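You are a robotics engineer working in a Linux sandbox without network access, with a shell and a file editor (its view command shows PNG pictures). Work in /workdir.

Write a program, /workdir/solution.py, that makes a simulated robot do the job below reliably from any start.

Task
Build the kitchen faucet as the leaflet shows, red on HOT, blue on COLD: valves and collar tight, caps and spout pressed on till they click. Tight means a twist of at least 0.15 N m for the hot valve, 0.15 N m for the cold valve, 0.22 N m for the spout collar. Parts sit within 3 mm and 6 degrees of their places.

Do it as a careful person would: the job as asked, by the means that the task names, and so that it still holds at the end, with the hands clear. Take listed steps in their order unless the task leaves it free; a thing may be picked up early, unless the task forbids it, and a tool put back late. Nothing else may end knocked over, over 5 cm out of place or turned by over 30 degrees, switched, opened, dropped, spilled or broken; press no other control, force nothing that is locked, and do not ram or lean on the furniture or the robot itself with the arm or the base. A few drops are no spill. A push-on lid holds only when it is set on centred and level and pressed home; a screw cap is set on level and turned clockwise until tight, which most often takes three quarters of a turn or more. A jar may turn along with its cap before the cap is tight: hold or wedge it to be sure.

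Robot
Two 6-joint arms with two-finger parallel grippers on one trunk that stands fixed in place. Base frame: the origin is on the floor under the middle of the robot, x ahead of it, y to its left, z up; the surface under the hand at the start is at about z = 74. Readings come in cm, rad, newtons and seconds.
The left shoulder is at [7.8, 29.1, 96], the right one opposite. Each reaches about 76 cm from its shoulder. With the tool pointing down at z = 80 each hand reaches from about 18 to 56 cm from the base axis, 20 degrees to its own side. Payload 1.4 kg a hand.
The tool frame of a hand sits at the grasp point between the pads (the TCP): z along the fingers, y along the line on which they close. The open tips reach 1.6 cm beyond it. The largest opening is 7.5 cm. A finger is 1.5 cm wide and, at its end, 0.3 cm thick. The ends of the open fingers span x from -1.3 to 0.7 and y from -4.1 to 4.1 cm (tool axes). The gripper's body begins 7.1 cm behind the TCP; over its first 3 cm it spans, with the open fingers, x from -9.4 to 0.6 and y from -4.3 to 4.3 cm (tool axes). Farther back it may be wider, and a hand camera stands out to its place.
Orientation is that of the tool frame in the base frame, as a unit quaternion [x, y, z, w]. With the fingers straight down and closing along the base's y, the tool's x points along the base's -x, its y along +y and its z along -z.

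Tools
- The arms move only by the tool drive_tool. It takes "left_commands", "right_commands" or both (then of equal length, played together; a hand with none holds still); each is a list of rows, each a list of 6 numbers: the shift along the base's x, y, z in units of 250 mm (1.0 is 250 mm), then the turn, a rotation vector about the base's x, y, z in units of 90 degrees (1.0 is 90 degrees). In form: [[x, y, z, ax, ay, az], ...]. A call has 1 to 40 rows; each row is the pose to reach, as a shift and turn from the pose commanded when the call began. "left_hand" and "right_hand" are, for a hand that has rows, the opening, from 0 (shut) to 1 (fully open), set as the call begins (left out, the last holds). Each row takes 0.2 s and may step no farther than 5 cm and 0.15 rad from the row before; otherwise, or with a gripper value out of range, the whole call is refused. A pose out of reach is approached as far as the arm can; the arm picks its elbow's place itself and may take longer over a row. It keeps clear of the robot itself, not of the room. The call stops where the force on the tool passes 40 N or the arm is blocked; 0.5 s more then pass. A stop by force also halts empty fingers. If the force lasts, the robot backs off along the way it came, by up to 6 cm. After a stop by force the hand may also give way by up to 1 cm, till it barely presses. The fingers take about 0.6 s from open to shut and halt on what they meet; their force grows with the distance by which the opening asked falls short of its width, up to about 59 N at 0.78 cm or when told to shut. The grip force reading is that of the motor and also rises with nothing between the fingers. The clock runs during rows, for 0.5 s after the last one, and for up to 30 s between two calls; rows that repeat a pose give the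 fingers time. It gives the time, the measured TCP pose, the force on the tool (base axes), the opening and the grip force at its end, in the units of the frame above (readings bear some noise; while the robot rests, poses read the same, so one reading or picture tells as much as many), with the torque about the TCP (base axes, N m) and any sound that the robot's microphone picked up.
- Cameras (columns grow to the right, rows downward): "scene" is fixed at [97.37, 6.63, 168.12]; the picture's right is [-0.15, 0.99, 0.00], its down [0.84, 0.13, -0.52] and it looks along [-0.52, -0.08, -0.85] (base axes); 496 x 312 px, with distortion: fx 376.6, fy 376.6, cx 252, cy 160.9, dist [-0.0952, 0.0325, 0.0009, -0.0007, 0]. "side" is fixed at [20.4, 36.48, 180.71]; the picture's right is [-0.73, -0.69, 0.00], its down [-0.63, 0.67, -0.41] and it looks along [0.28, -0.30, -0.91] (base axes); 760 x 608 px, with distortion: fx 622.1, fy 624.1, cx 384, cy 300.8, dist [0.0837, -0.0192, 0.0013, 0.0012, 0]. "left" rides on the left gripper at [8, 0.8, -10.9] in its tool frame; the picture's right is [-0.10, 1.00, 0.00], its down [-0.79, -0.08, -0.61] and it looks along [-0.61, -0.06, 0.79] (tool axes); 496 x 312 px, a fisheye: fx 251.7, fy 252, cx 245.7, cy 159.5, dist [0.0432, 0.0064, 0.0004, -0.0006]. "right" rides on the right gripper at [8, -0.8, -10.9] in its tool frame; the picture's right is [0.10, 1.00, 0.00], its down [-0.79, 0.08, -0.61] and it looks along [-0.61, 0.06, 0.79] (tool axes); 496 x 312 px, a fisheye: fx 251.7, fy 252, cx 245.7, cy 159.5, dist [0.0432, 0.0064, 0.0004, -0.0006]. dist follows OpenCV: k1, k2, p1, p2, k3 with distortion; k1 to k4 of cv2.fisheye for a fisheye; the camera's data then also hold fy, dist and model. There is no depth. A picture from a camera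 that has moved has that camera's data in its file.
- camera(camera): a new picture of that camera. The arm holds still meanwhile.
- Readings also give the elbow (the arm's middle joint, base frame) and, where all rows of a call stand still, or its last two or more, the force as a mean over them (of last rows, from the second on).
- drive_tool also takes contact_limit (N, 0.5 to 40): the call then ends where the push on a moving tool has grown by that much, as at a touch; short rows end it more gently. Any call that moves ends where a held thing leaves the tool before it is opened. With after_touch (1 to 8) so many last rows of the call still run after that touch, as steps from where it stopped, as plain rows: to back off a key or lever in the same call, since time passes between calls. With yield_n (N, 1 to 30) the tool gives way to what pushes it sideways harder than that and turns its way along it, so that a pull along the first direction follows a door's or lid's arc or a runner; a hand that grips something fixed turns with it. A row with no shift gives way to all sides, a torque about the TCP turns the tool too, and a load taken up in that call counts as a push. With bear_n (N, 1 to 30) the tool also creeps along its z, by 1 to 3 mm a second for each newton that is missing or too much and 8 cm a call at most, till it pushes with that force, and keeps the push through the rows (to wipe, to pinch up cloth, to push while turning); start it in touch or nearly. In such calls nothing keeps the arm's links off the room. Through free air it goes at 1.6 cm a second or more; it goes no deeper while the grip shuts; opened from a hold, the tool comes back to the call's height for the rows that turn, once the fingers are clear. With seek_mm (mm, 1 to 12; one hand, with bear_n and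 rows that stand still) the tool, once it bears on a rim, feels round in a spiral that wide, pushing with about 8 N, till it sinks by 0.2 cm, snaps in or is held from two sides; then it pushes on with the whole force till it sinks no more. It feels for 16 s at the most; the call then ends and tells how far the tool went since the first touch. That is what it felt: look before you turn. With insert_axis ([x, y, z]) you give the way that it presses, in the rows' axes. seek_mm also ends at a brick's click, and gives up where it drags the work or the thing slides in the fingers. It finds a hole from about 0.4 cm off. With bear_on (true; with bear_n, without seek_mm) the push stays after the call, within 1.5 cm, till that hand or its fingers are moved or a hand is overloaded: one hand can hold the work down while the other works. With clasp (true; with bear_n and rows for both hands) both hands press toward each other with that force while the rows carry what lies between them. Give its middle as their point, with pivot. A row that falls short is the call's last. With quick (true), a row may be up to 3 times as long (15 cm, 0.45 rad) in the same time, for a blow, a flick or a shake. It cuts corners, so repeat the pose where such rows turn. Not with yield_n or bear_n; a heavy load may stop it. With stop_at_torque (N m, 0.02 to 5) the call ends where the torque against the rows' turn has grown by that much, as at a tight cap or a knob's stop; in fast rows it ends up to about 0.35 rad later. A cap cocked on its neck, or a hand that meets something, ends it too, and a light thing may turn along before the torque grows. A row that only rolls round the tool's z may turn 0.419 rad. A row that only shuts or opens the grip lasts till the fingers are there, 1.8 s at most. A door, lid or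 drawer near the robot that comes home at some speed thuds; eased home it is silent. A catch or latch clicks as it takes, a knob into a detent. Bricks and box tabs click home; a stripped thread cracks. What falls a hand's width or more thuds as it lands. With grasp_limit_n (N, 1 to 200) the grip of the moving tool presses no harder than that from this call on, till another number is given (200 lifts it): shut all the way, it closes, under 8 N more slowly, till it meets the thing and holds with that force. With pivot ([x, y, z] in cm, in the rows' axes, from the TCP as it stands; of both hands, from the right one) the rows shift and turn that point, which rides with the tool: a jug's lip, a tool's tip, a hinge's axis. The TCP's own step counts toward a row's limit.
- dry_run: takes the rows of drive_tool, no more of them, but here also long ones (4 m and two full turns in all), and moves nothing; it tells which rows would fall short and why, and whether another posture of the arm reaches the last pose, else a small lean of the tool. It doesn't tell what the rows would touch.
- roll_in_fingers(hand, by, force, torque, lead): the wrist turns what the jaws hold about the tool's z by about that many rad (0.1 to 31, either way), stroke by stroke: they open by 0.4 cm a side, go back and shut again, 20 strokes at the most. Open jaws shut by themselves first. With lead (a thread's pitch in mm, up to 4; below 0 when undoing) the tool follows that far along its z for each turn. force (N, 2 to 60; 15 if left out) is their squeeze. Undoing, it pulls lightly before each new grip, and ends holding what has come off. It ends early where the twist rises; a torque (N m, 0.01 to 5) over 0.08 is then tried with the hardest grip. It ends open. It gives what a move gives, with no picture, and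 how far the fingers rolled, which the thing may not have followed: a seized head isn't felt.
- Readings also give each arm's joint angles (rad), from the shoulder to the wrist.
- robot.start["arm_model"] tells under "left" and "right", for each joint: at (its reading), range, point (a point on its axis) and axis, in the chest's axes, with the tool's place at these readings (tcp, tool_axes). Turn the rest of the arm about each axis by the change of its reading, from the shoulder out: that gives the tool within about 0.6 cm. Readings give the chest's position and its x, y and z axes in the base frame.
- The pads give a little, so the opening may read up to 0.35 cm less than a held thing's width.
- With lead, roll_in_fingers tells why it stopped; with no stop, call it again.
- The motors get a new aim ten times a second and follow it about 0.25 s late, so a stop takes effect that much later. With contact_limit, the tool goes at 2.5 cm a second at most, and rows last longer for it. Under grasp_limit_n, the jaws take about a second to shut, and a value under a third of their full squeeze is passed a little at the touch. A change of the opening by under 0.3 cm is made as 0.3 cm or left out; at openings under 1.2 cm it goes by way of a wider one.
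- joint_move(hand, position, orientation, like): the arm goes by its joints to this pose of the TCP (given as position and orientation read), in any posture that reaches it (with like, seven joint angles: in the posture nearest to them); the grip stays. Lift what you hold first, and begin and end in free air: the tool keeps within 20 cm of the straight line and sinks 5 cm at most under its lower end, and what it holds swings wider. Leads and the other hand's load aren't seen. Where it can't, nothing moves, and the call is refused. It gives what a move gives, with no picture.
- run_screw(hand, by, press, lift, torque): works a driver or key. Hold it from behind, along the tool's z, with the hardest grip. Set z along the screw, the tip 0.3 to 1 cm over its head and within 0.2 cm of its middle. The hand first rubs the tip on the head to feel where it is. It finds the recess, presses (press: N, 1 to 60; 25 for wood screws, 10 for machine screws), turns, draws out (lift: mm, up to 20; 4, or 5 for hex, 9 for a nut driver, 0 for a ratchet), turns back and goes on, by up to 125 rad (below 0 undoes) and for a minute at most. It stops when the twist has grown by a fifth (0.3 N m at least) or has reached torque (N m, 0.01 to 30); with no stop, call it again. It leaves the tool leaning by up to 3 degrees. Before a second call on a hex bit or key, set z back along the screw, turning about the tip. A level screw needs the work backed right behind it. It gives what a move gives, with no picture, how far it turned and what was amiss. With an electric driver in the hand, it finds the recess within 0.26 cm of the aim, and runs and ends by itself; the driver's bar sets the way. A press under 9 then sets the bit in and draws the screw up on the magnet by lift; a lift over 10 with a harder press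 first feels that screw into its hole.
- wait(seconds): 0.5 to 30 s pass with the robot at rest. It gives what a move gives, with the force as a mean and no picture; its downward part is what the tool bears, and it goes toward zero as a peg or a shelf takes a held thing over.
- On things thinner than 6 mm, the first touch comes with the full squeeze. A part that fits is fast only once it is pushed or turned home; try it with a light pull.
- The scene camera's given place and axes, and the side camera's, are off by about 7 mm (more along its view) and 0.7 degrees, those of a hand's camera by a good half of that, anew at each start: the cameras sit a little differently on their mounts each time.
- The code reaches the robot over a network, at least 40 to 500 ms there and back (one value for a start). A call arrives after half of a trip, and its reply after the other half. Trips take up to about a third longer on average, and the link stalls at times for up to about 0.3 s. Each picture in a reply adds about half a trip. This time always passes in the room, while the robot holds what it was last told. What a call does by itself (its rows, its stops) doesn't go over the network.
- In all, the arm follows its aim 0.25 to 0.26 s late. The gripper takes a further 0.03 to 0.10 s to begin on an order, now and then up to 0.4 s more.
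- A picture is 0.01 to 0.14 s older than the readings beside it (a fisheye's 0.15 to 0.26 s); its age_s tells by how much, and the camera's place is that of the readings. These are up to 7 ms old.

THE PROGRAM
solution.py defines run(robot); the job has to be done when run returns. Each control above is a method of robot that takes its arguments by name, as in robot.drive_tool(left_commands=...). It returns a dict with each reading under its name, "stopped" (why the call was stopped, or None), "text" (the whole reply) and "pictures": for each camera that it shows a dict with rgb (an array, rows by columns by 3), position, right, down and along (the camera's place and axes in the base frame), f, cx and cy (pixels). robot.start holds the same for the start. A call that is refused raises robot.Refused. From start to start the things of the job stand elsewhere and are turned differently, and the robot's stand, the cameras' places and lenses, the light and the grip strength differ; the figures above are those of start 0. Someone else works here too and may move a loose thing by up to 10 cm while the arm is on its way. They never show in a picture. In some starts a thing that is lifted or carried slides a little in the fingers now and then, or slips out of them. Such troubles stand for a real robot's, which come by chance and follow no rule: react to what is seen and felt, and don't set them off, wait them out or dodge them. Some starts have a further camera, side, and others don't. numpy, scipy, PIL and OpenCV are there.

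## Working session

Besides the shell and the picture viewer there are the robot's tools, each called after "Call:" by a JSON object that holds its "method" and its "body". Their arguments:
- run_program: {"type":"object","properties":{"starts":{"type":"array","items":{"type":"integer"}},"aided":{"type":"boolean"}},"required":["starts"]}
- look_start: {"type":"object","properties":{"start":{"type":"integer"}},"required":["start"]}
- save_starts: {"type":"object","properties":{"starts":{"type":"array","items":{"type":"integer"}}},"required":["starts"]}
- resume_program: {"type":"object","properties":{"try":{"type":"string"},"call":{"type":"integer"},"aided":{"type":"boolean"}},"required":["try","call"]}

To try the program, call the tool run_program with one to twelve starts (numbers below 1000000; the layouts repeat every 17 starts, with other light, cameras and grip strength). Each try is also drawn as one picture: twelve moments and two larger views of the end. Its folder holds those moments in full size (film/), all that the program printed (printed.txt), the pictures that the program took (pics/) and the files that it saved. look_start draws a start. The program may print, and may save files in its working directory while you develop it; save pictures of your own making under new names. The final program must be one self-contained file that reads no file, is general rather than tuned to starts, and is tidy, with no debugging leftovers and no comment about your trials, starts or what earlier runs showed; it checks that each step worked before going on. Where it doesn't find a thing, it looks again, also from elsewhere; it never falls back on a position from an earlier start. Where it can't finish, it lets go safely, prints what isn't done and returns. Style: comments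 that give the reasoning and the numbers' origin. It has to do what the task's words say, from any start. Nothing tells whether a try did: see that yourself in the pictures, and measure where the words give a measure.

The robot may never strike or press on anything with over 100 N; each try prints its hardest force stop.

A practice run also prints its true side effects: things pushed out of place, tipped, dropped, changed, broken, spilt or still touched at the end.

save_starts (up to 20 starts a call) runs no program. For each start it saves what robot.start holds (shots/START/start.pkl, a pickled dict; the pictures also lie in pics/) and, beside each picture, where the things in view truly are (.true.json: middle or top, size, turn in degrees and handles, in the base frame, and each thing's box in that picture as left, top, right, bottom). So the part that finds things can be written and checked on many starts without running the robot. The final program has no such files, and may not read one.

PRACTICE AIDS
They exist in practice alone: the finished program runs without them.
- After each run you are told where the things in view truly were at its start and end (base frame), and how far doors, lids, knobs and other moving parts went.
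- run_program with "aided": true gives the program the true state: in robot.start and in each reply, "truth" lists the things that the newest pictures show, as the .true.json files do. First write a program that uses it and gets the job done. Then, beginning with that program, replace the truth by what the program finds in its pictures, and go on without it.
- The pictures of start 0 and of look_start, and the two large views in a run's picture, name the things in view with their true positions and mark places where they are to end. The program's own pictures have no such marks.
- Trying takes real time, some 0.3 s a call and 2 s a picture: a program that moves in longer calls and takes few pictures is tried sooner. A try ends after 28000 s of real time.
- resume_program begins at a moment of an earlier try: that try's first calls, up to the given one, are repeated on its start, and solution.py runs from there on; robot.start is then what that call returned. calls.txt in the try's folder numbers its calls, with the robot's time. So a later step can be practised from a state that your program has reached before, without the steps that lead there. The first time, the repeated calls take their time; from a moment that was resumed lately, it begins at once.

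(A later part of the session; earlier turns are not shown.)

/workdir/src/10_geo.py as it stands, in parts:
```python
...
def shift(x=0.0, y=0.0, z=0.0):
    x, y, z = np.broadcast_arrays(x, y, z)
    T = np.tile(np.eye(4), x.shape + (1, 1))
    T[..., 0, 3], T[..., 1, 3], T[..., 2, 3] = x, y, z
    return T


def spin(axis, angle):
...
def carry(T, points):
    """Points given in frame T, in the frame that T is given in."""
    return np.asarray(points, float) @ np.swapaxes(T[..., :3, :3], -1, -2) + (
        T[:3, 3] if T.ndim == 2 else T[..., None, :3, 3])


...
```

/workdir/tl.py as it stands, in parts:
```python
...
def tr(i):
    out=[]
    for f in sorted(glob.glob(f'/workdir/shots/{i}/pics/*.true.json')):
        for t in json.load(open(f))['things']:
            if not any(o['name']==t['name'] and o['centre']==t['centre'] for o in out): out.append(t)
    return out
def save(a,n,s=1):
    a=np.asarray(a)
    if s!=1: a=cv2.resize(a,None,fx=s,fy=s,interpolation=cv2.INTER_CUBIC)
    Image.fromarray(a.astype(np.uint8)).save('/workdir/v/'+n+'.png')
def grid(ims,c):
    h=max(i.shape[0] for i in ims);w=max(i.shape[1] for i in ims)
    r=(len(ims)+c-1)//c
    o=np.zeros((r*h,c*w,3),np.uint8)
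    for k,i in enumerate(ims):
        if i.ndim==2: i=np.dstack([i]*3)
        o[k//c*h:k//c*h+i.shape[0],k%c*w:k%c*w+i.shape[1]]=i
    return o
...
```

```bash
cd /workdir; cat src/40_see.py src/45_fit.py
```

```text
# ------------------------------------------------------------------ pictures

CAMERA_PITCH = math.radians(37.6)    # the hand cameras look this far off the fingers' direction
TOP, WOOD, BRASS, RED, BLUE, BLACK, PALE = range(7)     # materials; PALE is chrome, paper or wall


def ramp(x, low, high):
    return np.clip((x - low) / (high - low), 0, 1)


def sample(image, pixels):
    """The image's values at these pixels; 0 outside of it."""
    shape = pixels.shape[:-1] + image.shape[2:]
    if not pixels.size:
        return np.zeros(shape, np.float32)
    grid = pixels.astype(np.float32).reshape(-1, pixels.shape[-2], 2)
    return cv2.remap(image, grid[..., 0], grid[..., 1], cv2.INTER_LINEAR).reshape(shape)


class Picture:
    """A picture of a hand camera, with where that camera was."""

    def __init__(self, arm, data):
        self.arm, self.opening, self.read_tool = arm, arm.width, arm.read_pose()
        self.rgb = np.asarray(data["rgb"])
        self.smooth = cv2.GaussianBlur(self.rgb.astype(np.float32), (0, 0), 0.6)
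        self.focal, self.middle = np.array([data["f"], data["fy"]]), np.array([data["cx"], data["cy"]])
        self.lens = np.asarray(data["dist"], float)
        self.pose = self.reckoned_pose()
        self.free = self.free_of_hand()
        self.materials = self.sort_colours()

    def reckoned_pose(self):
        return self.arm.to_true(self.read_tool) @ self.arm.mount

    @property
    def tool(self):
        return self.pose @ inverse(self.arm.mount)

    def project(self, points):
        """Pixels of points, by OpenCV's fisheye model."""
        local = (points - place_of(self.pose)) @ self.pose[:3, :3]
        off_axis = np.hypot(local[..., 0], local[..., 1]) + 1e-9
        angle = np.arctan2(off_axis, local[..., 2])
        bent = angle * np.polyval(np.r_[self.lens[::-1], 1.0], np.minimum(angle, 1.4) ** 2)
        return self.middle + self.focal * local[..., :2] * (bent / off_axis)[..., None]

    def free_of_hand(self):
        """1 where the picture shows the room, 0 where the hand's own fingers and body are."""
        free = np.ones(self.rgb.shape[:2], np.float32)
        points = hand_shape(self.arm.side, self.opening)[0]
        fingers = points[points[:, 2] > -7]
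        body = [(x, y, z) for x in (-9.5, 0.9) for y in (-5, 0, 5) for z in (-6.6, -9)]
        for piece in (fingers[fingers[:, 1] > 0], fingers[fingers[:, 1] < 0], body):
            pixels = self.project(carry(self.tool, piece))
            cv2.fillConvexPoly(free, cv2.convexHull(np.round(pixels).astype(np.int32)), 0.0)
        return cv2.erode(free, np.ones((9, 9)), borderValue=0)

    def sort_colours(self):
        """How much each pixel looks like each material.

        Ratios of the colour channels don't change in shadows, and taken against those of the
        blue table they don't change with the camera's colour cast either."""
        logs = np.log(self.smooth + 4)
        warm = logs[..., 0] - logs[..., 2]
        green = logs[..., 1] - (logs[..., 0] + logs[..., 2]) / 2
        light = logs.mean(2)
        seen = self.free > 0
        table = seen & (warm < np.percentile(warm[seen], 3) + 0.15)
        warm, green, light = (c - np.median(c[table]) for c in (warm, green, light))
        coloured = ramp(warm, 0.5, 0.9)
        brass = ramp(green, 0.1, 0.25) * coloured
        red = ramp(-green, 0.2, 0.45) * ramp(warm, 0.3, 0.7)
        blue = ramp(-warm, 0.25, 0.55)
        black = ramp(-light, 0.6, 1.1) * (1 - np.maximum(coloured, blue))
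        top = (1 - ramp(np.abs(warm), 0.1, 0.25)) * (1 - black) * (1 - ramp(light, 0.35, 0.6))
        wood = coloured * (1 - np.maximum(brass, red))
        pale = ramp(1 - top - black - blue - cv2.dilate(coloured, np.ones((3, 3))), 0, 1) * ramp(light, -0.5, -0.1)
        return np.dstack([top, wood, brass, red, blue, black, pale]).astype(np.float32)


def viewpoint(arm, target, azimuth, slant, away):
    """Tool poses whose camera sees target from that side, slant off the vertical and away cm off.

    The target comes into the picture's upper part, which the fingers leave free."""
    tool = pointing(azimuth, slant - CAMERA_PITCH + 0.38)
    camera = target - away * pointing(azimuth, slant)[..., :3, 2]
    return shift(*np.moveaxis(camera - place_of(tool @ arm.mount), -1, 0)) @ tool


# ------------------------------------------------------------------ fitting shapes to pictures

BORE = 7      # one more material: the dark inside of a hole
# Typical colours, of which only the differences count. An edge of chrome may go either way.
TINTS = np.array([[85, 105, 112], [150, 115, 65], [170, 125, 30], [150, 30, 35], [30, 50, 130],
                  [25, 25, 25], [0, 0, 0], [25, 25, 25]], float)


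def contrast(inner, outer):
    """The colour step to expect across an edge, as a unit vector; zero if any will do."""
    if BORE in (inner, outer) or BLACK in (inner, outer):
        return np.full(3, (outer in (BORE, BLACK)) - float(inner in (BORE, BLACK))) / math.sqrt(3)
    step = TINTS[inner] - TINTS[outer]
    return np.zeros(3) if PALE in (inner, outer) else unit(step - step.mean())


def edge_rows(points, along, outward, cue):
    return np.hstack(np.broadcast_arrays(points, along, outward, cue))


class Lathe:
    """A piece that is round about its z. Its outline runs from the foot outward, up and inward;
    each corner (radius, height, material) names the material up to the next. The first and
    the last corner make no rim."""

    def __init__(self, outline, pose=np.eye(4)):
        self.pose = pose
        self.corners, self.materials = np.array([c[:2] for c in outline], float), [c[2] for c in outline[:-1]]
        steps = np.diff(self.corners, axis=0)
        self.normals = unit(np.c_[steps[:, 1], -steps[:, 0]])
        self.low = self.corners[:, 1].min() - 0.1
        cells = np.round((self.corners - [0, self.low]) / 0.04).astype(np.int32)
        section = np.zeros(cells.max(0)[::-1] + 3, np.uint8)
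        self.section = cv2.erode(cv2.fillPoly(section, [cells], 1), np.ones((3, 3))) > 0

    def contains(self, points):
        local = (points - place_of(self.pose)) @ self.pose[:3, :3]
        row = np.clip((local[..., 2] - self.low) / 0.04 + 0.5, 0, self.section.shape[0] - 1)
        column = np.minimum(np.hypot(local[..., 0], local[..., 1]) / 0.04 + 0.5, self.section.shape[1] - 1)
        return self.section[row.astype(int), column.astype(int)]

    def edges(self, eye, spacing):
        """Rows of point, direction, outward side and colour step, for the edges that face the eye."""
        eye = (eye - place_of(self.pose)) @ self.pose[:3, :3]
        rows = [np.zeros((0, 12))]
        for k, (r, z) in enumerate(self.corners[:-1]):
            normal, material = self.normals[k], self.materials[k]
            # The two lines along which the band after this corner is seen edge-on.
            cosine = (r - normal[1] * (eye[2] - z) / (normal[0] + 1e-9)) / (math.hypot(*eye[:2]) + 1e-9)
            if normal[0] > 0.05 and abs(cosine) < 0.98 and material != BORE:
                dr, dz = self.corners[k + 1] - self.corners[k]
                count = round(math.hypot(dr, dz) / spacing)
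                share = (np.arange(count)[:, None] + 0.5) / max(count, 1)
                for angle in heading(eye) + math.acos(cosine) * np.array([-1, 1]):
                    out = np.array([math.cos(angle), math.sin(angle), 0])
                    rows.append(edge_rows((r + share * dr) * out + (z + share * dz) * UP, dr * out + dz * UP,
                                          normal[0] * out + normal[1] * UP, contrast(material, TOP)))
            if k > 0 and r > 0:
                angle = np.linspace(0, 2 * math.pi, max(6, round(2 * math.pi * r / spacing)), endpoint=False)
                out = np.c_[np.cos(angle), np.sin(angle), 0 * angle]
                points, along = r * out + z * UP, np.cross(UP, out)
                before, after = (n[0] * out + n[1] * UP for n in self.normals[k - 1:k + 1])
                below, above = (((eye - points) * n).sum(1) > 0 for n in (before, after))
                earlier = self.materials[k - 1]
                behind = BORE if BORE in (earlier, material) else TOP
                onward = np.cross(after, along)
                for seen, outward, cue in ((below & above, onward, contrast(earlier, material)),
                                           (below & ~above, after, contrast(earlier, behind)),
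                                           (above & ~below, before, contrast(material, behind))):
                    rows.append(edge_rows(points, along, outward, cue)[seen])
        rows = np.concatenate(rows)
        return np.c_[carry(self.pose, rows[:, :3]), rows[:, 3:6] @ self.pose[:3, :3].T,
                     rows[:, 6:9] @ self.pose[:3, :3].T, rows[:, 9:]]


class Prism:
    """An upright piece with flat sides; its corners are given anticlockwise."""

    def __init__(self, corners, low, high, material):
        self.corners, self.low, self.high, self.material = np.c_[corners, np.zeros(len(corners))], low, high, material
        self.sides = np.roll(self.corners, -1, 0) - self.corners
        self.normals = unit(np.cross(self.sides, UP))

    def contains(self, points):
        inside = (points @ self.normals.T < (self.corners * self.normals).sum(1) - 0.05).all(-1)
        return inside & (points[..., 2] > self.low + 0.05) & (points[..., 2] < self.high - 0.05)

    def edges(self, eye, spacing):
        rows = []
        for k, (corner, side, normal) in enumerate(zip(self.corners, self.sides, self.normals)):
            low, high = corner + self.low * UP, corner + self.high * UP
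            for start, way, other in ((low, side, -UP), (high, side, UP), (low, high - low, self.normals[k - 1])):
                facing = int((eye - start) @ normal > 0) + int((eye - start) @ other > 0)
                count = round(np.linalg.norm(way) / spacing / 1.5)
                if facing and count:
                    points = start + (np.arange(count)[:, None] + 0.5) / count * way
                    rows.append(edge_rows(points, way, normal + other, contrast(self.material, TOP) * (facing == 1)))
        return np.concatenate(rows)


def hidden(eye, points, pieces):
    """Which points have one of the pieces between them and the eye."""
    reach = np.linalg.norm(eye - points, axis=-1)[..., None, None]
    steps = np.minimum(np.geomspace(0.15, 30, 36)[:, None], reach)
    along = points[..., None, :] + steps * unit(eye - points)[..., None, :]
    return np.any([piece.contains(along).any(-1) for piece in pieces], axis=0) & (len(pieces) > 0)


def edges_near(picture, pieces, pose, pivot, width, others):
    """For the shape's visible edges: how far across each the picture's three best edges lie
    (pixels, within width), how clear they are (0 to 1), and how they move with the pivot."""
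    eye = place_of(picture.pose)
    local_eye = carry(inverse(pose), eye)
    spacing = 3.0 * distance(eye, place_of(pivot)) / picture.focal[0]
    rows = np.concatenate([piece.edges(local_eye, spacing) for piece in pieces])
    rows = rows[~hidden(local_eye, rows[:, :3], pieces)]
    points, cue = carry(pose, rows[:, :3]), rows[:, 9:]
    pixels = picture.project(points)
    seen = (sample(picture.free, pixels) > 0.99) & ~hidden(eye, points, others)
    if not seen.any():
        return np.zeros((0, 3)), np.zeros((0, 3)), np.zeros((0, 6))
    rows, points, cue, pixels = rows[seen], points[seen], cue[seen], pixels[seen]
    slope = (picture.project(points[:, None] + 0.01 * np.eye(3)) - pixels[:, None]) / 0.01
    along = unit(np.einsum("ni,nij->nj", rows[:, 3:6] @ pose[:3, :3].T, slope))
    across = along[:, ::-1] * [1, -1]
    pull = np.einsum("nij,nj->ni", slope, across)
    side = np.sign((pull * (rows[:, 6:9] @ pose[:3, :3].T)).sum(1))[:, None]
    across, pull = across * side, pull * side

    # Two lines of samples cross each edge: their sum shows steps across it, their difference
    # shows steps along it, which belong to something else.
    offsets = np.arange(-width - 1.5, width + 1.6, 0.5)
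    line = pixels[:, None] + offsets[:, None] * across[:, None]
    one, two = (sample(picture.smooth, line + sign * along[:, None]) for sign in (-1, 1))
    level = (one + two)[:, 2:-2].mean(-1) / 2 + 20
    step, askew = ((one + two)[:, :-4] - (one + two)[:, 4:]) / 2, (one - two)[:, 2:-2]
    by_cue = cue.any(1)[:, None]
    step, askew = (np.where(by_cue, 1.5 * (v * cue[:, None]).sum(-1), np.linalg.norm(v, axis=-1)) for v in (step, askew))
    clear = np.maximum(step - np.abs(askew), 0) / level * (sample(picture.free, line[:, 2:-2]) > 0.5)
    before, peak, after = step[:, :-2], step[:, 1:-1], step[:, 2:]
    clear = np.where((peak > before) & (peak >= after), clear[:, 1:-1], 0)
    where = offsets[3:-3] + 0.25 * np.clip((before - after) / np.minimum(before - 2 * peak + after, -1e-6), -1, 1)
    best = np.argsort(-clear / (1 + (offsets[3:-3] / width) ** 2), axis=1)[:, :3]
    where, clear = np.take_along_axis(where, best, 1), np.take_along_axis(clear, best, 1)
    motion = np.c_[pull @ pivot[:3, :3], np.cross(points - place_of(pivot), pull) @ pivot[:3, :3]]
    return where, clear ** 2 / (clear ** 2 + 0.15 ** 2), motion


def offset(A, B):
    """Shift and turn from pose A to pose B, in A's axes."""
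    return np.concatenate([place_of(B) - place_of(A), rotvec_between(A, B)], -1) @ np.kron(np.eye(2), A[:3, :3])


class Fit:
    """The pose at which a shape's edges lie best on those in the pictures.

    The guess may be off by about shifts (cm) along and turns (rad) about the axes of pivot.
    Afterwards, support is the share of the edges that were found, count how many were in view,
    and sureness what they tell of the pivot's pose, as an inverse covariance."""

    def __init__(self, pieces, guess, pivot, shifts, turns, pictures, others=()):
        self.pose, self.pivot, self.support, self.count = guess, pivot, 0.0, 0
        spread = np.r_[np.broadcast_to(shifts, 3), np.broadcast_to(turns, 3)]
        nearest = min(distance(place_of(p.pose), place_of(pivot)) for p in pictures)
        wide = np.clip(2.5 * (spread[:3].max() + 2 * spread[3:5].max()) * pictures[0].focal[0] / nearest, 3, 14)
        # The first round starts from many poses, since any edge nearby can trap a single one.
        for width, tries, blurs in ((wide, 60, np.geomspace(wide / 3, 0.8, 7)), (4, 1, (1.5, 1, 0.8, 0.7)),
                                    (2.5, 1, (0.7, 0.6, 0.6))):
            found = [edges_near(p, pieces, self.pose, self.pivot, width, others) for p in pictures]
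            where, clear, motion = (np.concatenate(column) for column in zip(*found))
            if len(where) < 8:
                return
            so_far = offset(pivot, self.pivot)
            moves = np.random.default_rng(0).normal(size=(tries, 6)) * spread * (np.arange(tries) > 0)[:, None]
            for blur in blurs:
                match = clear * np.exp(-0.5 * ((where - (moves @ motion.T)[..., None]) / blur) ** 2)
                aim, weight = where[np.arange(len(where)), match.argmax(-1)], 0.5 * match.max(-1) / blur ** 2
                sureness = (motion.T * weight[:, None]) @ motion
                pull = (weight * aim) @ motion - so_far / spread ** 2
                moves = np.linalg.solve(sureness + np.diag(spread ** -2), pull[..., None])[..., 0]
            match = (clear * np.exp(-0.5 * ((where - (moves @ motion.T)[..., None]) / 0.8) ** 2)).max(-1)
            best = np.argmax(match.sum(1) - (((moves + so_far) / spread) ** 2).sum(1))
            self.pivot = self.pivot @ frame(moves[best, :3], moves[best, 3:])
            self.pose, self.sureness = self.pivot @ inverse(pivot) @ guess, sureness[best]
            self.support, self.count = match[best].mean(), len(where)


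# ------------------------------------------------------------------ searching the table

CELL = 0.25


class Overview:
    """What the pictures show together at each place and height over a part of the table."""

    def __init__(self, pictures, low, high, hiding=(), cell=CELL):
        self.pictures, self.hiding, self.cell, self.layers = pictures, hiding, cell, {}
        self.grid = np.stack(np.meshgrid(*[np.arange(a, b, cell) for a, b in zip(low, high)], indexing="ij"), -1)

    def layer(self, height):
        """Each material's share at this height, near pictures counting most; 0 where none shows it."""
        if height not in self.layers:
            points = np.dstack([self.grid, np.full(self.grid.shape[:2], height)])
            total, weights = 0, 0.03
            for picture in self.pictures:
                pixels, eye = picture.project(points), place_of(picture.pose)
                weight = sample(picture.free, pixels) * (30 / np.linalg.norm(points - eye, axis=-1)) ** 3
                if self.hiding:
                    coarse = hidden(eye, points[::6, ::6], self.hiding).astype(np.float32)
                    weight = weight * (cv2.resize(coarse, weight.shape[::-1]) < 0.01)
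                total, weights = total + sample(picture.materials, pixels) * weight[..., None], weights + weight
            self.layers[height] = (total / weights[..., None]).astype(np.float32)
        return self.layers[height]

    def match(self, pattern, yaw=0.0, lift=0.0):
        """Score of a pattern (rows of x, y, height, material, weight) laid on each place."""
        cells = np.round(pattern[:, :2] @ spin(Z, yaw)[:2, :2].T / self.cell).astype(int)
        reach, score = np.abs(cells).max(), 0
        for height, material in np.unique(pattern[:, 2:4], axis=0):
            mine = (pattern[:, 2] == height) & (pattern[:, 3] == material)
            kernel = np.zeros((2 * reach + 1,) * 2, np.float32)
            np.add.at(kernel, tuple((cells[mine] + reach).T), pattern[mine, 4])
            layer = np.ascontiguousarray(self.layer(height + lift)[..., int(material)])
            score = score + cv2.filter2D(layer, -1, kernel, borderType=cv2.BORDER_CONSTANT)
        return score

    def best(self, pattern, yaws, allowed=True):
        """Score and pose on the floor of the pattern's best place."""
        scores = np.where(allowed, [self.match(pattern, yaw) for yaw in yaws], -np.inf)
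        k, i, j = np.unravel_index(scores.argmax(), scores.shape)
        return scores[k, i, j], shift(*self.grid[i, j]) @ spin(Z, yaws[k])


def patch(half_x, half_y, height, material, weight, at=(0.0, 0.0), hole=(0.0, 0.0)):
    """Pattern rows for a rectangle, or a frame round a hole, whose weights add up to weight."""
    x, y = (v.ravel() for v in np.meshgrid(np.arange(-half_x, half_x + 0.01, CELL), np.arange(-half_y, half_y + 0.01, CELL)))
    kept = (np.abs(x) >= hole[0]) | (np.abs(y) >= hole[1])
    return np.stack(np.broadcast_arrays(x[kept] + at[0], y[kept] + at[1], height, material, weight / kept.sum()), -1)
```

```bash
cd /workdir; cat src/50_faucet.py dv.py dev/rec.py
```

```text
# ------------------------------------------------------------------ the faucet's base

# Sizes (cm) were measured in pictures. The faucet's frame lies on the floor under its middle,
# with x pointing away from the robot, so heights in it are those of the base frame.
BLOCK_TOP, DECK_TOP, SEAT_TOP, POST_TOP = 77.05, 78.4, 80.3, 80.6
SEAT_Y = 10.15
BLOCK = Prism([(5, 15), (-5, 15), (-5, -15), (5, -15)], 74.35, BLOCK_TOP, WOOD)
DECK = block(np.eye(4), 3.0, 13.0, BLOCK_TOP, DECK_TOP)
SEAT = [(1.56, DECK_TOP, BRASS), (1.61, SEAT_TOP, BRASS), (1.04, SEAT_TOP, BORE), (1.04, DECK_TOP)]
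POST = [(0.89, DECK_TOP, BRASS), (0.89, POST_TOP - 0.17, BRASS), (0.72, POST_TOP, BRASS), (0.58, POST_TOP, BORE), (0, POST_TOP)]
PIPES = [Lathe(SEAT, shift(y=SEAT_Y)), Lathe(SEAT, shift(y=-SEAT_Y)), Lathe(POST)]
# Seen from above: a frame of wood round the pale deck, two brass seats, and the table round it.
FAUCET_PATTERN = np.concatenate([
    patch(4.75, 14.75, 77.0, WOOD, 1.0, hole=(3.25, 13.25)), patch(2.0, 7.5, 78.5, PALE, 0.5),
    patch(2.0, 7.5, 78.5, WOOD, -0.5), patch(8.0, 18.0, 77.0, WOOD, -0.7, hole=(6.5, 16.5))]
    + [patch(1.25, 1.25, 80.0, BRASS, 0.4, at=(0, y)) for y in (SEAT_Y, -SEAT_Y)])
FAUCET_MIDDLE = shift(z=DECK_TOP)


def spot_faucet(pictures):
    """Where each picture, taken as its camera's place was read, shows the faucet: (picture, pose).

    The cameras are off by some centimetres each, so the pictures first vote for a region."""
    yaws = np.radians(np.arange(-24, 25, 3))
    views = [Overview([picture], (10, -50), (85, 50), cell=0.5) for picture in pictures]
    scores = np.array([[view.match(FAUCET_PATTERN, yaw) for yaw in yaws] for view in views])
    votes = sum(cv2.dilate(np.maximum(score, 0) ** 2, np.ones((15, 15))) for score in scores.max(1))
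    votes = cv2.GaussianBlur(votes, (0, 0), 4)
    grid = views[0].grid
    near = np.linalg.norm(grid - grid.reshape(-1, 2)[votes.argmax()], axis=-1) < 6
    found = []
    for picture, score in zip(pictures, scores * near):
        k, i, j = np.unravel_index(score.argmax(), score.shape)
        if score[k, i, j] > 0.7:
            found.append((picture, shift(*grid[i, j]) @ spin(Z, yaws[k])))
    return found


def fit_faucet(picture, guess, shifts, turns, others=()):
    return Fit([BLOCK, DECK] + PIPES, guess, guess @ FAUCET_MIDDLE, shifts, turns, [picture], others)


def calibrate(sightings, guess):
    """Find the arms' set-up errors and the faucet's pose from (picture, fit) pairs."""
    arms = list(dict.fromkeys(picture.arm for picture, _ in sightings))
    groups = []
    for arm in arms:
        mine = [(picture, fit) for picture, fit in sightings if picture.arm is arm]
        # Besides the fit's own error, each pose has some play in the joints.
        spreads = [np.linalg.inv(fit.sureness + np.eye(6)) + np.diag([0.05] * 3 + [0.0025] * 3) ** 2 for _, fit in mine]
        groups.append((arm, np.array([picture.read_tool for picture, _ in mine]),
                       np.array([inverse(picture.pose) @ fit.pivot for picture, fit in mine]),
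                       np.linalg.inv(np.linalg.cholesky(spreads))))

    def misfits(values):
        middle, rows = shift(*values[:2]) @ spin(Z, values[2]) @ FAUCET_MIDDLE, []
        for (arm, tools, seen, scale), errors in zip(groups, values[3:].reshape(len(arms), -1)):
            arm.errors = errors * ERROR_SPREAD
            rows.append(np.einsum("nij,nj->ni", scale, offset(middle, arm.to_true(tools) @ arm.mount @ seen)))
        return np.concatenate(rows)

    values = np.concatenate([[guess[0, 3], guess[1, 3], heading(guess[:, 0])]] + [arm.errors / ERROR_SPREAD for arm in arms])
    weights = np.ones((len(sightings), 1))
    for _ in range(4):      # a fit that went astray loses its say, round by round
        values = least_squares(lambda v: np.r_[(misfits(v) * weights).ravel(), v[3:]], values).x
        misfit = (misfits(values) ** 2).mean(1, keepdims=True)
        weights = (1 + misfit / max(3.0, np.median(misfit))) ** -1.0
    return shift(*values[:2]) @ spin(Z, values[2]), np.sqrt(misfit[:, 0])
# dev helpers on top of the src modules
import glob,pickle,json,types,time,sys
from tl import st,tr,save,grid,lab,big
for _f in sorted(glob.glob('/workdir/src/*.py')): exec(compile(open(_f).read(),_f,'exec'))
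np.set_printoptions(precision=2,suppress=True,linewidth=170)
class FakeRobot:
    def __init__(s,start): s.start=start
def arms_of(start):
    rig=Rig(FakeRobot(start)); return rig,{n:Arm(rig,n) for n in SIDES}
def pic_of(arms,rec):
    a=arms[rec['cam']]; a.rig.readings=rec['r']; p=Picture(a,rec['pic']); p.truth=rec.get('truth'); p.tag=rec.get('tag'); p.n=rec.get('n'); return p
def dots(im,uv,s,col=(255,0,255),r=1.0):
    for u in ((np.asarray(uv).reshape(-1,2)+.5)*s-.5):
        if abs(u).max()<5000: cv2.circle(im,tuple(np.round(u*16).astype(int).tolist()),int(16*r),col,-1,cv2.LINE_AA,4)
def recs(d): return [pickle.load(open(f,'rb')) for f in sorted(glob.glob(glob.glob(f'/workdir/runs/{d}')[0]+'/snap*.pkl'))]
def load(d):
    R=recs(d); rig,A=arms_of(st(int(d.split('start')[1])%17)); return A,[pic_of(A,r) for r in R]
def overlay(p,pieces,pose,s=2,others=(),im=None,col=(255,0,255)):
    if im is None: im=big(p.rgb,s)
    eye=carry(inverse(pose),place_of(p.pose)); sp=3*min(25,distance(place_of(p.pose),place_of(pose)))/252
    rows=np.concatenate([q.edges(eye,sp) for q in pieces]); rows=rows[~hidden(eye,rows[:,:3],pieces)]
    P=carry(pose,rows[:,:3]); P=P[~hidden(place_of(p.pose),P,others)]; dots(im,p.project(P),s,col); return im
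def crop(im,p,pt,s,h=40):
    u,v=np.round((p.project(np.array(pt,float))+.5)*s).astype(int); h=int(h*s)
    return cv2.getRectSubPix(im,(2*h,2*h),(float(u),float(v)))
def calib(P,verbose=False):
    f=spot_faucet([p for p in P if p.tag=='table'])
    good=[(p,F) for p,F in [(p,fit_faucet(p,g,.7,.05)) for p,g in f] if F.support>.45]
    FA,mis=calibrate(good,f[0][1])
    for it in range(3):
        for p in P: p.pose=p.reckoned_pose()
        fits=[(p,fit_faucet(p,FA,(.5,.25,.15)[it],(.025,.015,.01)[it])) for p in P if p.tag!='narrow']
        good=[(p,F) for p,F in fits if F.support>.45 and F.count>80]
        FA,mis=calibrate(good,FA)
    out=[(p,inverse(p.pose)@F.pivot) for p,F in good]
    for p in P: p.pose=p.reckoned_pose(); p.fixed=None
    for p,M in out: p.fixed=FA@FAUCET_MIDDLE@inverse(M)
    return FA,mis
def zoom(p,pieces,pose,pt,h=30,size=330,others=(),both=False):
    s=size/2/h; c=p.project(np.array(pt,float)); M=np.array([[s,0,size/2-s*c[0]],[0,s,size/2-s*c[1]]])
    im=cv2.warpAffine(p.rgb,M,(size,size),flags=cv2.INTER_CUBIC); raw=im.copy()
    if pieces:
        eye=carry(inverse(pose),place_of(p.pose)); sp=2*distance(place_of(p.pose),pt)/252
        rows=np.concatenate([q.edges(eye,sp) for q in pieces]); rows=rows[~hidden(eye,rows[:,:3],pieces)]
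        P=carry(pose,rows[:,:3]); P=P[~hidden(place_of(p.pose),P,others)]; dots(im,p.project(P)@M[:,:2].T+M[:,2],1,(255,0,255),1.1)
    return np.hstack([raw,im]) if both else im
def tpose(t):
    c=t['centre']; L=t['size'][2]
    if t['tilt']>60: return shift(*c)@spin(Z,math.radians(t['yaw']))@spin(Y,math.pi/2)@shift(z=-L/2)
    return shift(c[0],c[1],t['foot_top_z'][0])@spin(Z,math.radians(t['yaw']))
def refcal(P,xy):
    import scipy.optimize as so
    g=globals(); g['least_squares']=lambda f,v: so.least_squares(lambda v:np.r_[f(v),(v[:3]-[*xy,0])*[50,50,1000]],v)
    r=calib(P); g['least_squares']=so.least_squares; return r

import pickle
np.set_printoptions(precision=2,suppress=True,linewidth=160)
def snap(rig,a,tag=''):
    r=rig.call('camera',camera=a.name); rig.k=getattr(rig,'k',0)+1
    rec=dict(cam=a.name,tag=tag,n=rig.k,pic=r['pictures'][a.name],r={k:v for k,v in rig.readings.items() if k not in('pictures','text','arm_model')},truth=r.get('truth'))
    pickle.dump(rec,open(f'snap{rig.k:04d}_{a.name}.pkl','wb'))
    return Picture(a,rec['pic'])
def coarse(pics):
    xs,ys=np.meshgrid(np.arange(15,80,.5),np.arange(-40,40,.5),indexing='ij'); P=np.dstack([xs,ys,0*xs+77]); num=den=0
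    for p in pics:
        uv=p.project(P); w=sample(p.free,uv); num=num+w*(sample(p.materials[...,WOOD]+p.materials[...,BRASS],uv)); den=den+w
    M=(num/(den+.1)).astype(np.float32); best=(-9,)
    for yaw in np.radians(np.arange(-24,25,3)):
        g=np.stack(np.meshgrid(np.arange(-12,12.1,.5),np.arange(-20,20.1,.5),indexing='ij'),-1)@spin(Z,yaw)[:2,:2]
        d=np.maximum(abs(g[...,0])-5,abs(g[...,1])-15); a=(d<0)&(d>-2); b=(d>1)&(d<3.5); c=d<-3
        s=cv2.filter2D(M,-1,(a/a.sum()-.7*b/b.sum()-.3*c/c.sum()).astype(np.float32)); k=np.unravel_index(s.argmax(),s.shape)
        if s[k]>best[0]: best=(s[k],xs[k],ys[k],yaw)
    return best
ROOM=[block(shift(40,60,0),60,10,0,200),block(shift(40,-64,0),60,10,0,92),block(shift(45,0,0),30,50,0,81),block(shift(55,-34,0),22,12,0,93),block(shift(80,0,0),15,50,0,101)]
def view(rig,a,t,azo,sl,away,tag,**k):
    az0=heading(t-arm_base(a.side))+azo*a.side
    da,S=[x.ravel() for x in np.meshgrid(np.arange(-.6,.61,.15),np.arange(0,1.2,.1))]
    T=viewpoint(a,t,az0+da,S,away); c=strain(a,T,7.5,ROOM)+(S-sl)**2+.5*da**2; i=np.argmin(c)
    if c[i]>1.5: print('skip',tag,t,azo,c[i]); return
    if not a.drive(route(a,a.pose,T[i],ROOM),step=3.5,turn=.14,**k): print('fail',tag,t,azo,rig.readings['stopped'])
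    return snap(rig,a,tag)
def run(robot):
    rig=Rig(robot); A=[Arm(rig,n) for n in SIDES]; park=lambda a: a.drive(route(a,a.pose,shift(25,33*a.side,103)@pointing(0,.15),ROOM),step=3.5,turn=.14)
    park(A[1])
    for a in A:
        s=a.side; pics=[view(rig,a,np.array([x,y*s,74.]),0,0,33,'table') for x,y in((24,32),(42,34),(60,34),(62,6),(44,6),(25,4))]
        b=coarse([p for p in pics if p]); print(a.name,np.array(b)); F=shift(b[1],b[2],79)@spin(Z,b[3])
        for y,azo,sl,away in((0,-1.2,.5,27),(6,-.6,.2,24),(-6,0,.8,26),(8,0,.3,20),(6,.6,.7,22),(0,1.2,.3,26),(3,.9,.1,22),(0,-.3,.5,21)):
            view(rig,a,carry(F,[0,y*s,0]),azo,sl,away,'faucet')
        a.hold_still(3,opening=2.0); snap(rig,a,'narrow'); a.hold_still(3,opening=7.5)
        park(a)
```

View /workdir/start0/pics/000_side.png

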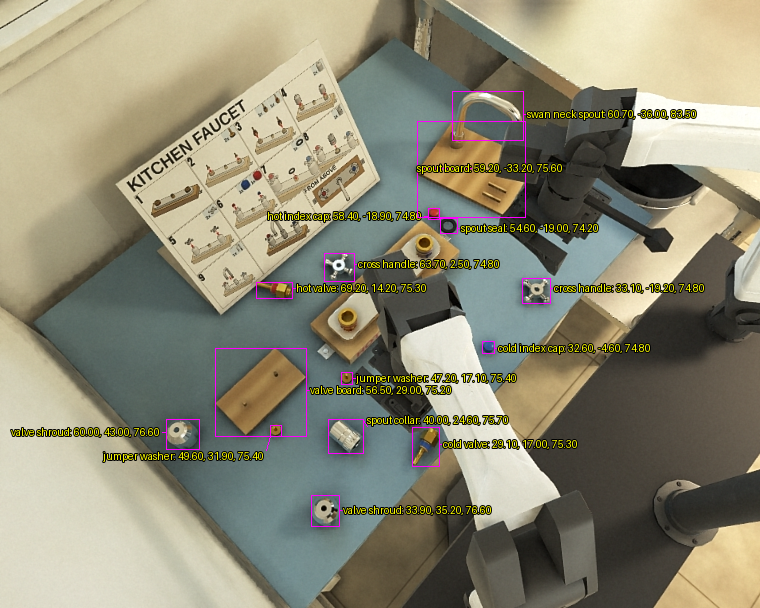

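```bash
cd /workdir; cat tl.py mk.sh; python3 - <<E
from tl import *
import json
for i in range(17):
    print('--',i)
    for t in tr(i):
        print('  ',t['name'][:14].ljust(14),[round(v,1) for v in t['centre']],t.get('tilt'),t.get('yaw'))
    if i>=1: break
print(json.dumps(tr(0)[0]))
E
```

```text
import pickle,json,numpy as np,cv2,glob,os
from PIL import Image
def st(i): return pickle.load(open(f'/workdir/shots/{i}/start.pkl','rb'))
def tr(i):
    out=[]
    for f in sorted(glob.glob(f'/workdir/shots/{i}/pics/*.true.json')):
        for t in json.load(open(f))['things']:
            if not any(o['name']==t['name'] and o['centre']==t['centre'] for o in out): out.append(t)
    return out
def save(a,n,s=1):
    a=np.asarray(a)
    if s!=1: a=cv2.resize(a,None,fx=s,fy=s,interpolation=cv2.INTER_CUBIC)
    Image.fromarray(a.astype(np.uint8)).save('/workdir/v/'+n+'.png')
def grid(ims,c):
    h=max(i.shape[0] for i in ims);w=max(i.shape[1] for i in ims)
    r=(len(ims)+c-1)//c
    o=np.zeros((r*h,c*w,3),np.uint8)
    for k,i in enumerate(ims):
        if i.ndim==2: i=np.dstack([i]*3)
        o[k//c*h:k//c*h+i.shape[0],k%c*w:k%c*w+i.shape[1]]=i
    return o
import sys; sys.path.insert(0,'/workdir/dev')
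def snaps(run):
    d=glob.glob(f'/workdir/runs/{run}*')[0]
    return [pickle.load(open(f,'rb')) for f in sorted(glob.glob(d+'/snap*.pkl'))]
def lab(im,t):
    im=np.ascontiguousarray(im).copy(); cv2.putText(im,str(t),(3,14),0,0.5,(255,255,0),1); return im
from base import *
def draw(im,cam,P,s,col=(255,0,255),line=False):
    uv=(cam.proj(P)+0.5)*s-0.5
    if line: cv2.polylines(im,[np.round(uv*16).astype(np.int32)],False,col,1,cv2.LINE_AA,4)
    else:
        for u in uv.reshape(-1,2): cv2.circle(im,tuple(np.round(u*16).astype(int).tolist()),24,col,-1,cv2.LINE_AA,4)
def big(im,s): return cv2.resize(im,None,fx=s,fy=s,interpolation=cv2.INTER_CUBIC)
def circ(c,r,n=40): 
    a=np.linspace(0,2*np.pi,n); return np.array(c)+r*np.c_[np.cos(a),np.sin(a),0*a]
def ortho(c,z,x0,x1,y0,y1,k):
    y,x=np.meshgrid(np.arange(y1,y0,-1/k),np.arange(x1,x0,-1/k))
    uv=c.proj(np.dstack([x,y,0*x+z])).astype(np.float32); return cv2.remap(c.rgb,uv[...,0],uv[...,1],cv2.INTER_CUBIC)
def sheet(run,c=4,crop=(20,220,120,370),k=1.5,sel=None,name='g1'):
    S=snaps(run)
    if sel is not None: S=S[sel]
    save(grid([lab(big(s['pic']['rgb'][crop[0]:crop[1],crop[2]:crop[3]] if s['cam'] in SIDE else cv2.resize(s['pic']['rgb'],(crop[3]-crop[2],crop[1]-crop[0])),k),f"{s['n']} {s['tag']}") for s in S],c),name)
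G={}; exec(open('/workdir/src/10_geo.py').read()+open('/workdir/src/20_arm.py').read(),G)
DQ8={'left':[-1.29,-0.01,0.33,0.31,-2.68,-1.11],'right':[0.51,-0.03,0.53,-0.39,1.51,1.03]}
def cam8(s):
    h=s['cam']; c=Cam(s['pic']); p,R=pose(s['r'],h); p2,R2=fk(h,ik(h,p,R)[0]+np.radians(DQ8[h]))
    c.p=p2+R2@R.T@(c.p-p); c.R=R2@R.T@c.R; return c
#!/bin/bash
# mk.sh exp : experiment build from all src modules plus a dev file
cd /workdir; cat src/*.py dev/$1.py > solution.py
-- 0
   jumper washer  [47.2, 17.1, 75.4] 0 38.0
   valve shroud   [60.0, 43.0, 76.6] 0 -166.0
   cross handle   [33.1, -19.2, 74.8] 0 -92.0
   jumper washer  [49.6, 31.9, 75.4] 0 157.0
   valve shroud   [33.9, 35.2, 76.6] 0 42.0
   cross handle   [63.7, 2.5, 74.8] 0 -162.0
   spout seal     [54.6, -19.0, 74.2] 0 -76.0
   hot valve      [69.2, 14.2, 75.3] 90 27.0
   hot index cap  [58.4, -18.9, 74.8] 0 150.0
   cold valve     [29.1, 17.0, 75.3] 90 100.0
   cold index cap [32.6, -4.6, 74.8] 0 77.0
   spout collar   [40.0, 24.6, 75.7] 90 -15.0
   swan neck spou [60.7, -36.0, 83.5] 1 -78.0
   valve board    [56.5, 29.0, 75.2] 0 -90.0
   spout board    [59.2, -33.2, 75.6] 0 -78.0
-- 1
   jumper washer  [34.0, 16.5, 75.4] 0 -165.0
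   valve shroud   [40.5, 27.2, 76.6] 0 -21.0
   cross handle   [37.8, -12.5, 74.8] 0 -20.0
   jumper washer  [68.9, 29.7, 75.4] 0 -19.0
   valve shroud   [37.7, 40.7, 76.6] 0 148.0
   cross handle   [28.1, 0.1, 74.8] 0 -65.0
   spout seal     [52.1, -17.0, 74.2] 0 128.0
   hot valve      [39.9, -1.2, 75.3] 90 -71.0
   hot index cap  [35.3, 8.7, 74.8] 0 -102.0
   cold valve     [32.4, 23.8, 75.3] 90 109.0
   cold index cap [41.8, 18.1, 74.8] 0 132.0
   spout collar   [27.0, -11.0, 75.7] 90 59.0
   swan neck spou [44.0, -35.0, 83.5] 1 -87.0
   spout board    [43.0, -32.0, 75.6] 0 -87.0
   valve board    [51.5, 29.0, 75.2] 0 -90.0
{"name": "jumper washer", "centre": [47.2, 17.1, 75.4], "size": [1.9, 1.9, 2.8], "yaw": 38.0, "tilt": 0, "foot_top_z": [74.0, 76.8], "box": [258, 147, 269, 162]}
```

```bash
cd /workdir; python3 - <<E
from dv import *
ims=[]
for i in range(17):
    im=np.full((300,420,3),255,np.uint8)
    f=lambda x,y:(int((55-y)*4),int((85-x)*4))
    for s in(1,-1):
        for r in (27,48,61): cv2.circle(im,f(6,30*s),int(r*4),(225,225,225),1)
    for t in tr(i):
        c=t['centre']; n=t['name']; 
        if 'board' in n:
            s=t['size']; T=shift(c[0],c[1],0)@spin(Z,math.radians(t['yaw']))
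            P=carry(T,[[a*s[0]/2,b*s[1]/2,0] for a,b in((1,1),(1,-1),(-1,-1),(-1,1))]); cv2.polylines(im,[np.array([f(*p[:2]) for p in P])],True,(150,100,0),1); continue
        k={'jumper':'w','valve s':'S','cross':'H','spout se':'o','hot v':'V','cold v':'V','hot i':'c','cold i':'c','spout c':'K','swan':'P'}
        L=[v for kk,v in k.items() if n.startswith(kk)][0]
        col=(255,0,0) if n.startswith('hot') else (0,0,255) if n.startswith('cold') else (0,0,0)
        cv2.circle(im,f(*c[:2]),int(max(t['size'][:2])*2) if L!='P' else 3,col,1)
        if t['tilt']>60 or L=='P':
            a=math.radians(t['yaw'])+(math.pi/2 if L=='P' else 0); h=(t['size'][2] if L!='P' else 11)/2
            cv2.line(im,f(c[0]-h*math.cos(a),c[1]-h*math.sin(a)),f(c[0]+h*math.cos(a),c[1]+h*math.sin(a)),col,2)
        u=f(*c[:2]); cv2.putText(im,L+(str(t['tilt']) if 3<t['tilt']<85 or t['tilt']>95 else ''),(u[0]+8,u[1]+3),0,.4,col,1)
    cv2.putText(im,str(i),(3,14),0,.6,(0,150,0),2); cv2.rectangle(im,(0,0),(419,299),(0,0,0),1)
    ims.append(im)
save(grid(ims,4),'lay')
E
```

```text
Traceback (most recent call last):
  File "<stdin>", line 14, in <module>
IndexError: list index out of range
```

View /workdir/v/lay.png

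```text
The path /workdir/v/lay.png does not exist. Please provide a valid path.
```

```bash
cd /workdir; cat > dev/lay.py <<E
from dv import *
ims=[]; names=set()
for i in range(17):
    im=np.full((300,420,3),255,np.uint8)
    f=lambda x,y:(int((55-y)*4),int((85-x)*4))
    for s in(1,-1):
        for r in (27,48,61): cv2.circle(im,f(6,30*s),int(r*4),(225,225,225),1)
    for t in tr(i):
        c=t['centre']; n=t['name']; names.add(n)
        if 'board' in n:
            s=t['size']; T=shift(c[0],c[1],0)@spin(Z,math.radians(t['yaw']))
            P=carry(T,[[a*s[0]/2,b*s[1]/2,0] for a,b in((1,1),(1,-1),(-1,-1),(-1,1))]); cv2.polylines(im,[np.array([f(*p[:2]) for p in P])],True,(150,100,0),1); continue
        k={'jumper':'w','valve s':'S','cross':'H','spout se':'o','hot v':'V','cold v':'V','hot i':'c','cold i':'c','spout c':'K','swan':'P','':'?'}
        L=[v for kk,v in k.items() if n.startswith(kk)][0]
        if L=='?': print(i,t)
        col=(255,0,0) if n.startswith('hot') else (0,0,255) if n.startswith('cold') else (0,0,0)
        cv2.circle(im,f(*c[:2]),int(max(t['size'][:2])*2) if L!='P' else 3,col,1)
        if t['tilt']>60 or L=='P':
            a=math.radians(t['yaw'])+(math.pi/2 if L=='P' else 0); h=(t['size'][2] if L!='P' else 11)/2
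            cv2.line(im,f(c[0]-h*math.cos(a),c[1]-h*math.sin(a)),f(c[0]+h*math.cos(a),c[1]+h*math.sin(a)),col,2)
        u=f(*c[:2]); cv2.putText(im,L+(str(t['tilt']) if 3<t['tilt']<85 or t['tilt']>95 else ''),(u[0]+8,u[1]+3),0,.4,col,1)
    cv2.putText(im,str(i),(3,14),0,.6,(0,150,0),2); cv2.rectangle(im,(0,0),(419,299),(0,0,0),1)
    ims.append(im)
save(grid(ims,4),'lay'); print(names)
E
python3 - < dev/lay.py
```

```text
2 {'name': 'faucet leaflet', 'centre': [65.6, 2.7, 87.3], 'size': [42.0, 19.3, 26.5], 'yaw': -88.0, 'tilt': 0, 'foot_top_z': [74.0, 100.5], 'box': [126, 183, 326, 338]}
8 {'name': 'faucet leaflet', 'centre': [65.2, 18.0, 87.3], 'size': [42.0, 19.3, 26.5], 'yaw': -93.0, 'tilt': 0, 'foot_top_z': [74.0, 100.5], 'box': [110, 179, 358, 336]}
14 {'name': 'faucet leaflet', 'centre': [71.6, 13.2, 87.3], 'size': [42.0, 19.3, 26.5], 'yaw': -87.0, 'tilt': 0, 'foot_top_z': [74.0, 100.5], 'box': [163, 191, 398, 346]}
{'valve shroud', 'cross handle', 'cold index cap', 'hot valve', 'spout collar', 'cold valve', 'spout seal', 'spout board', 'faucet leaflet', 'jumper washer', 'swan neck spout', 'valve board', 'hot index cap'}
```

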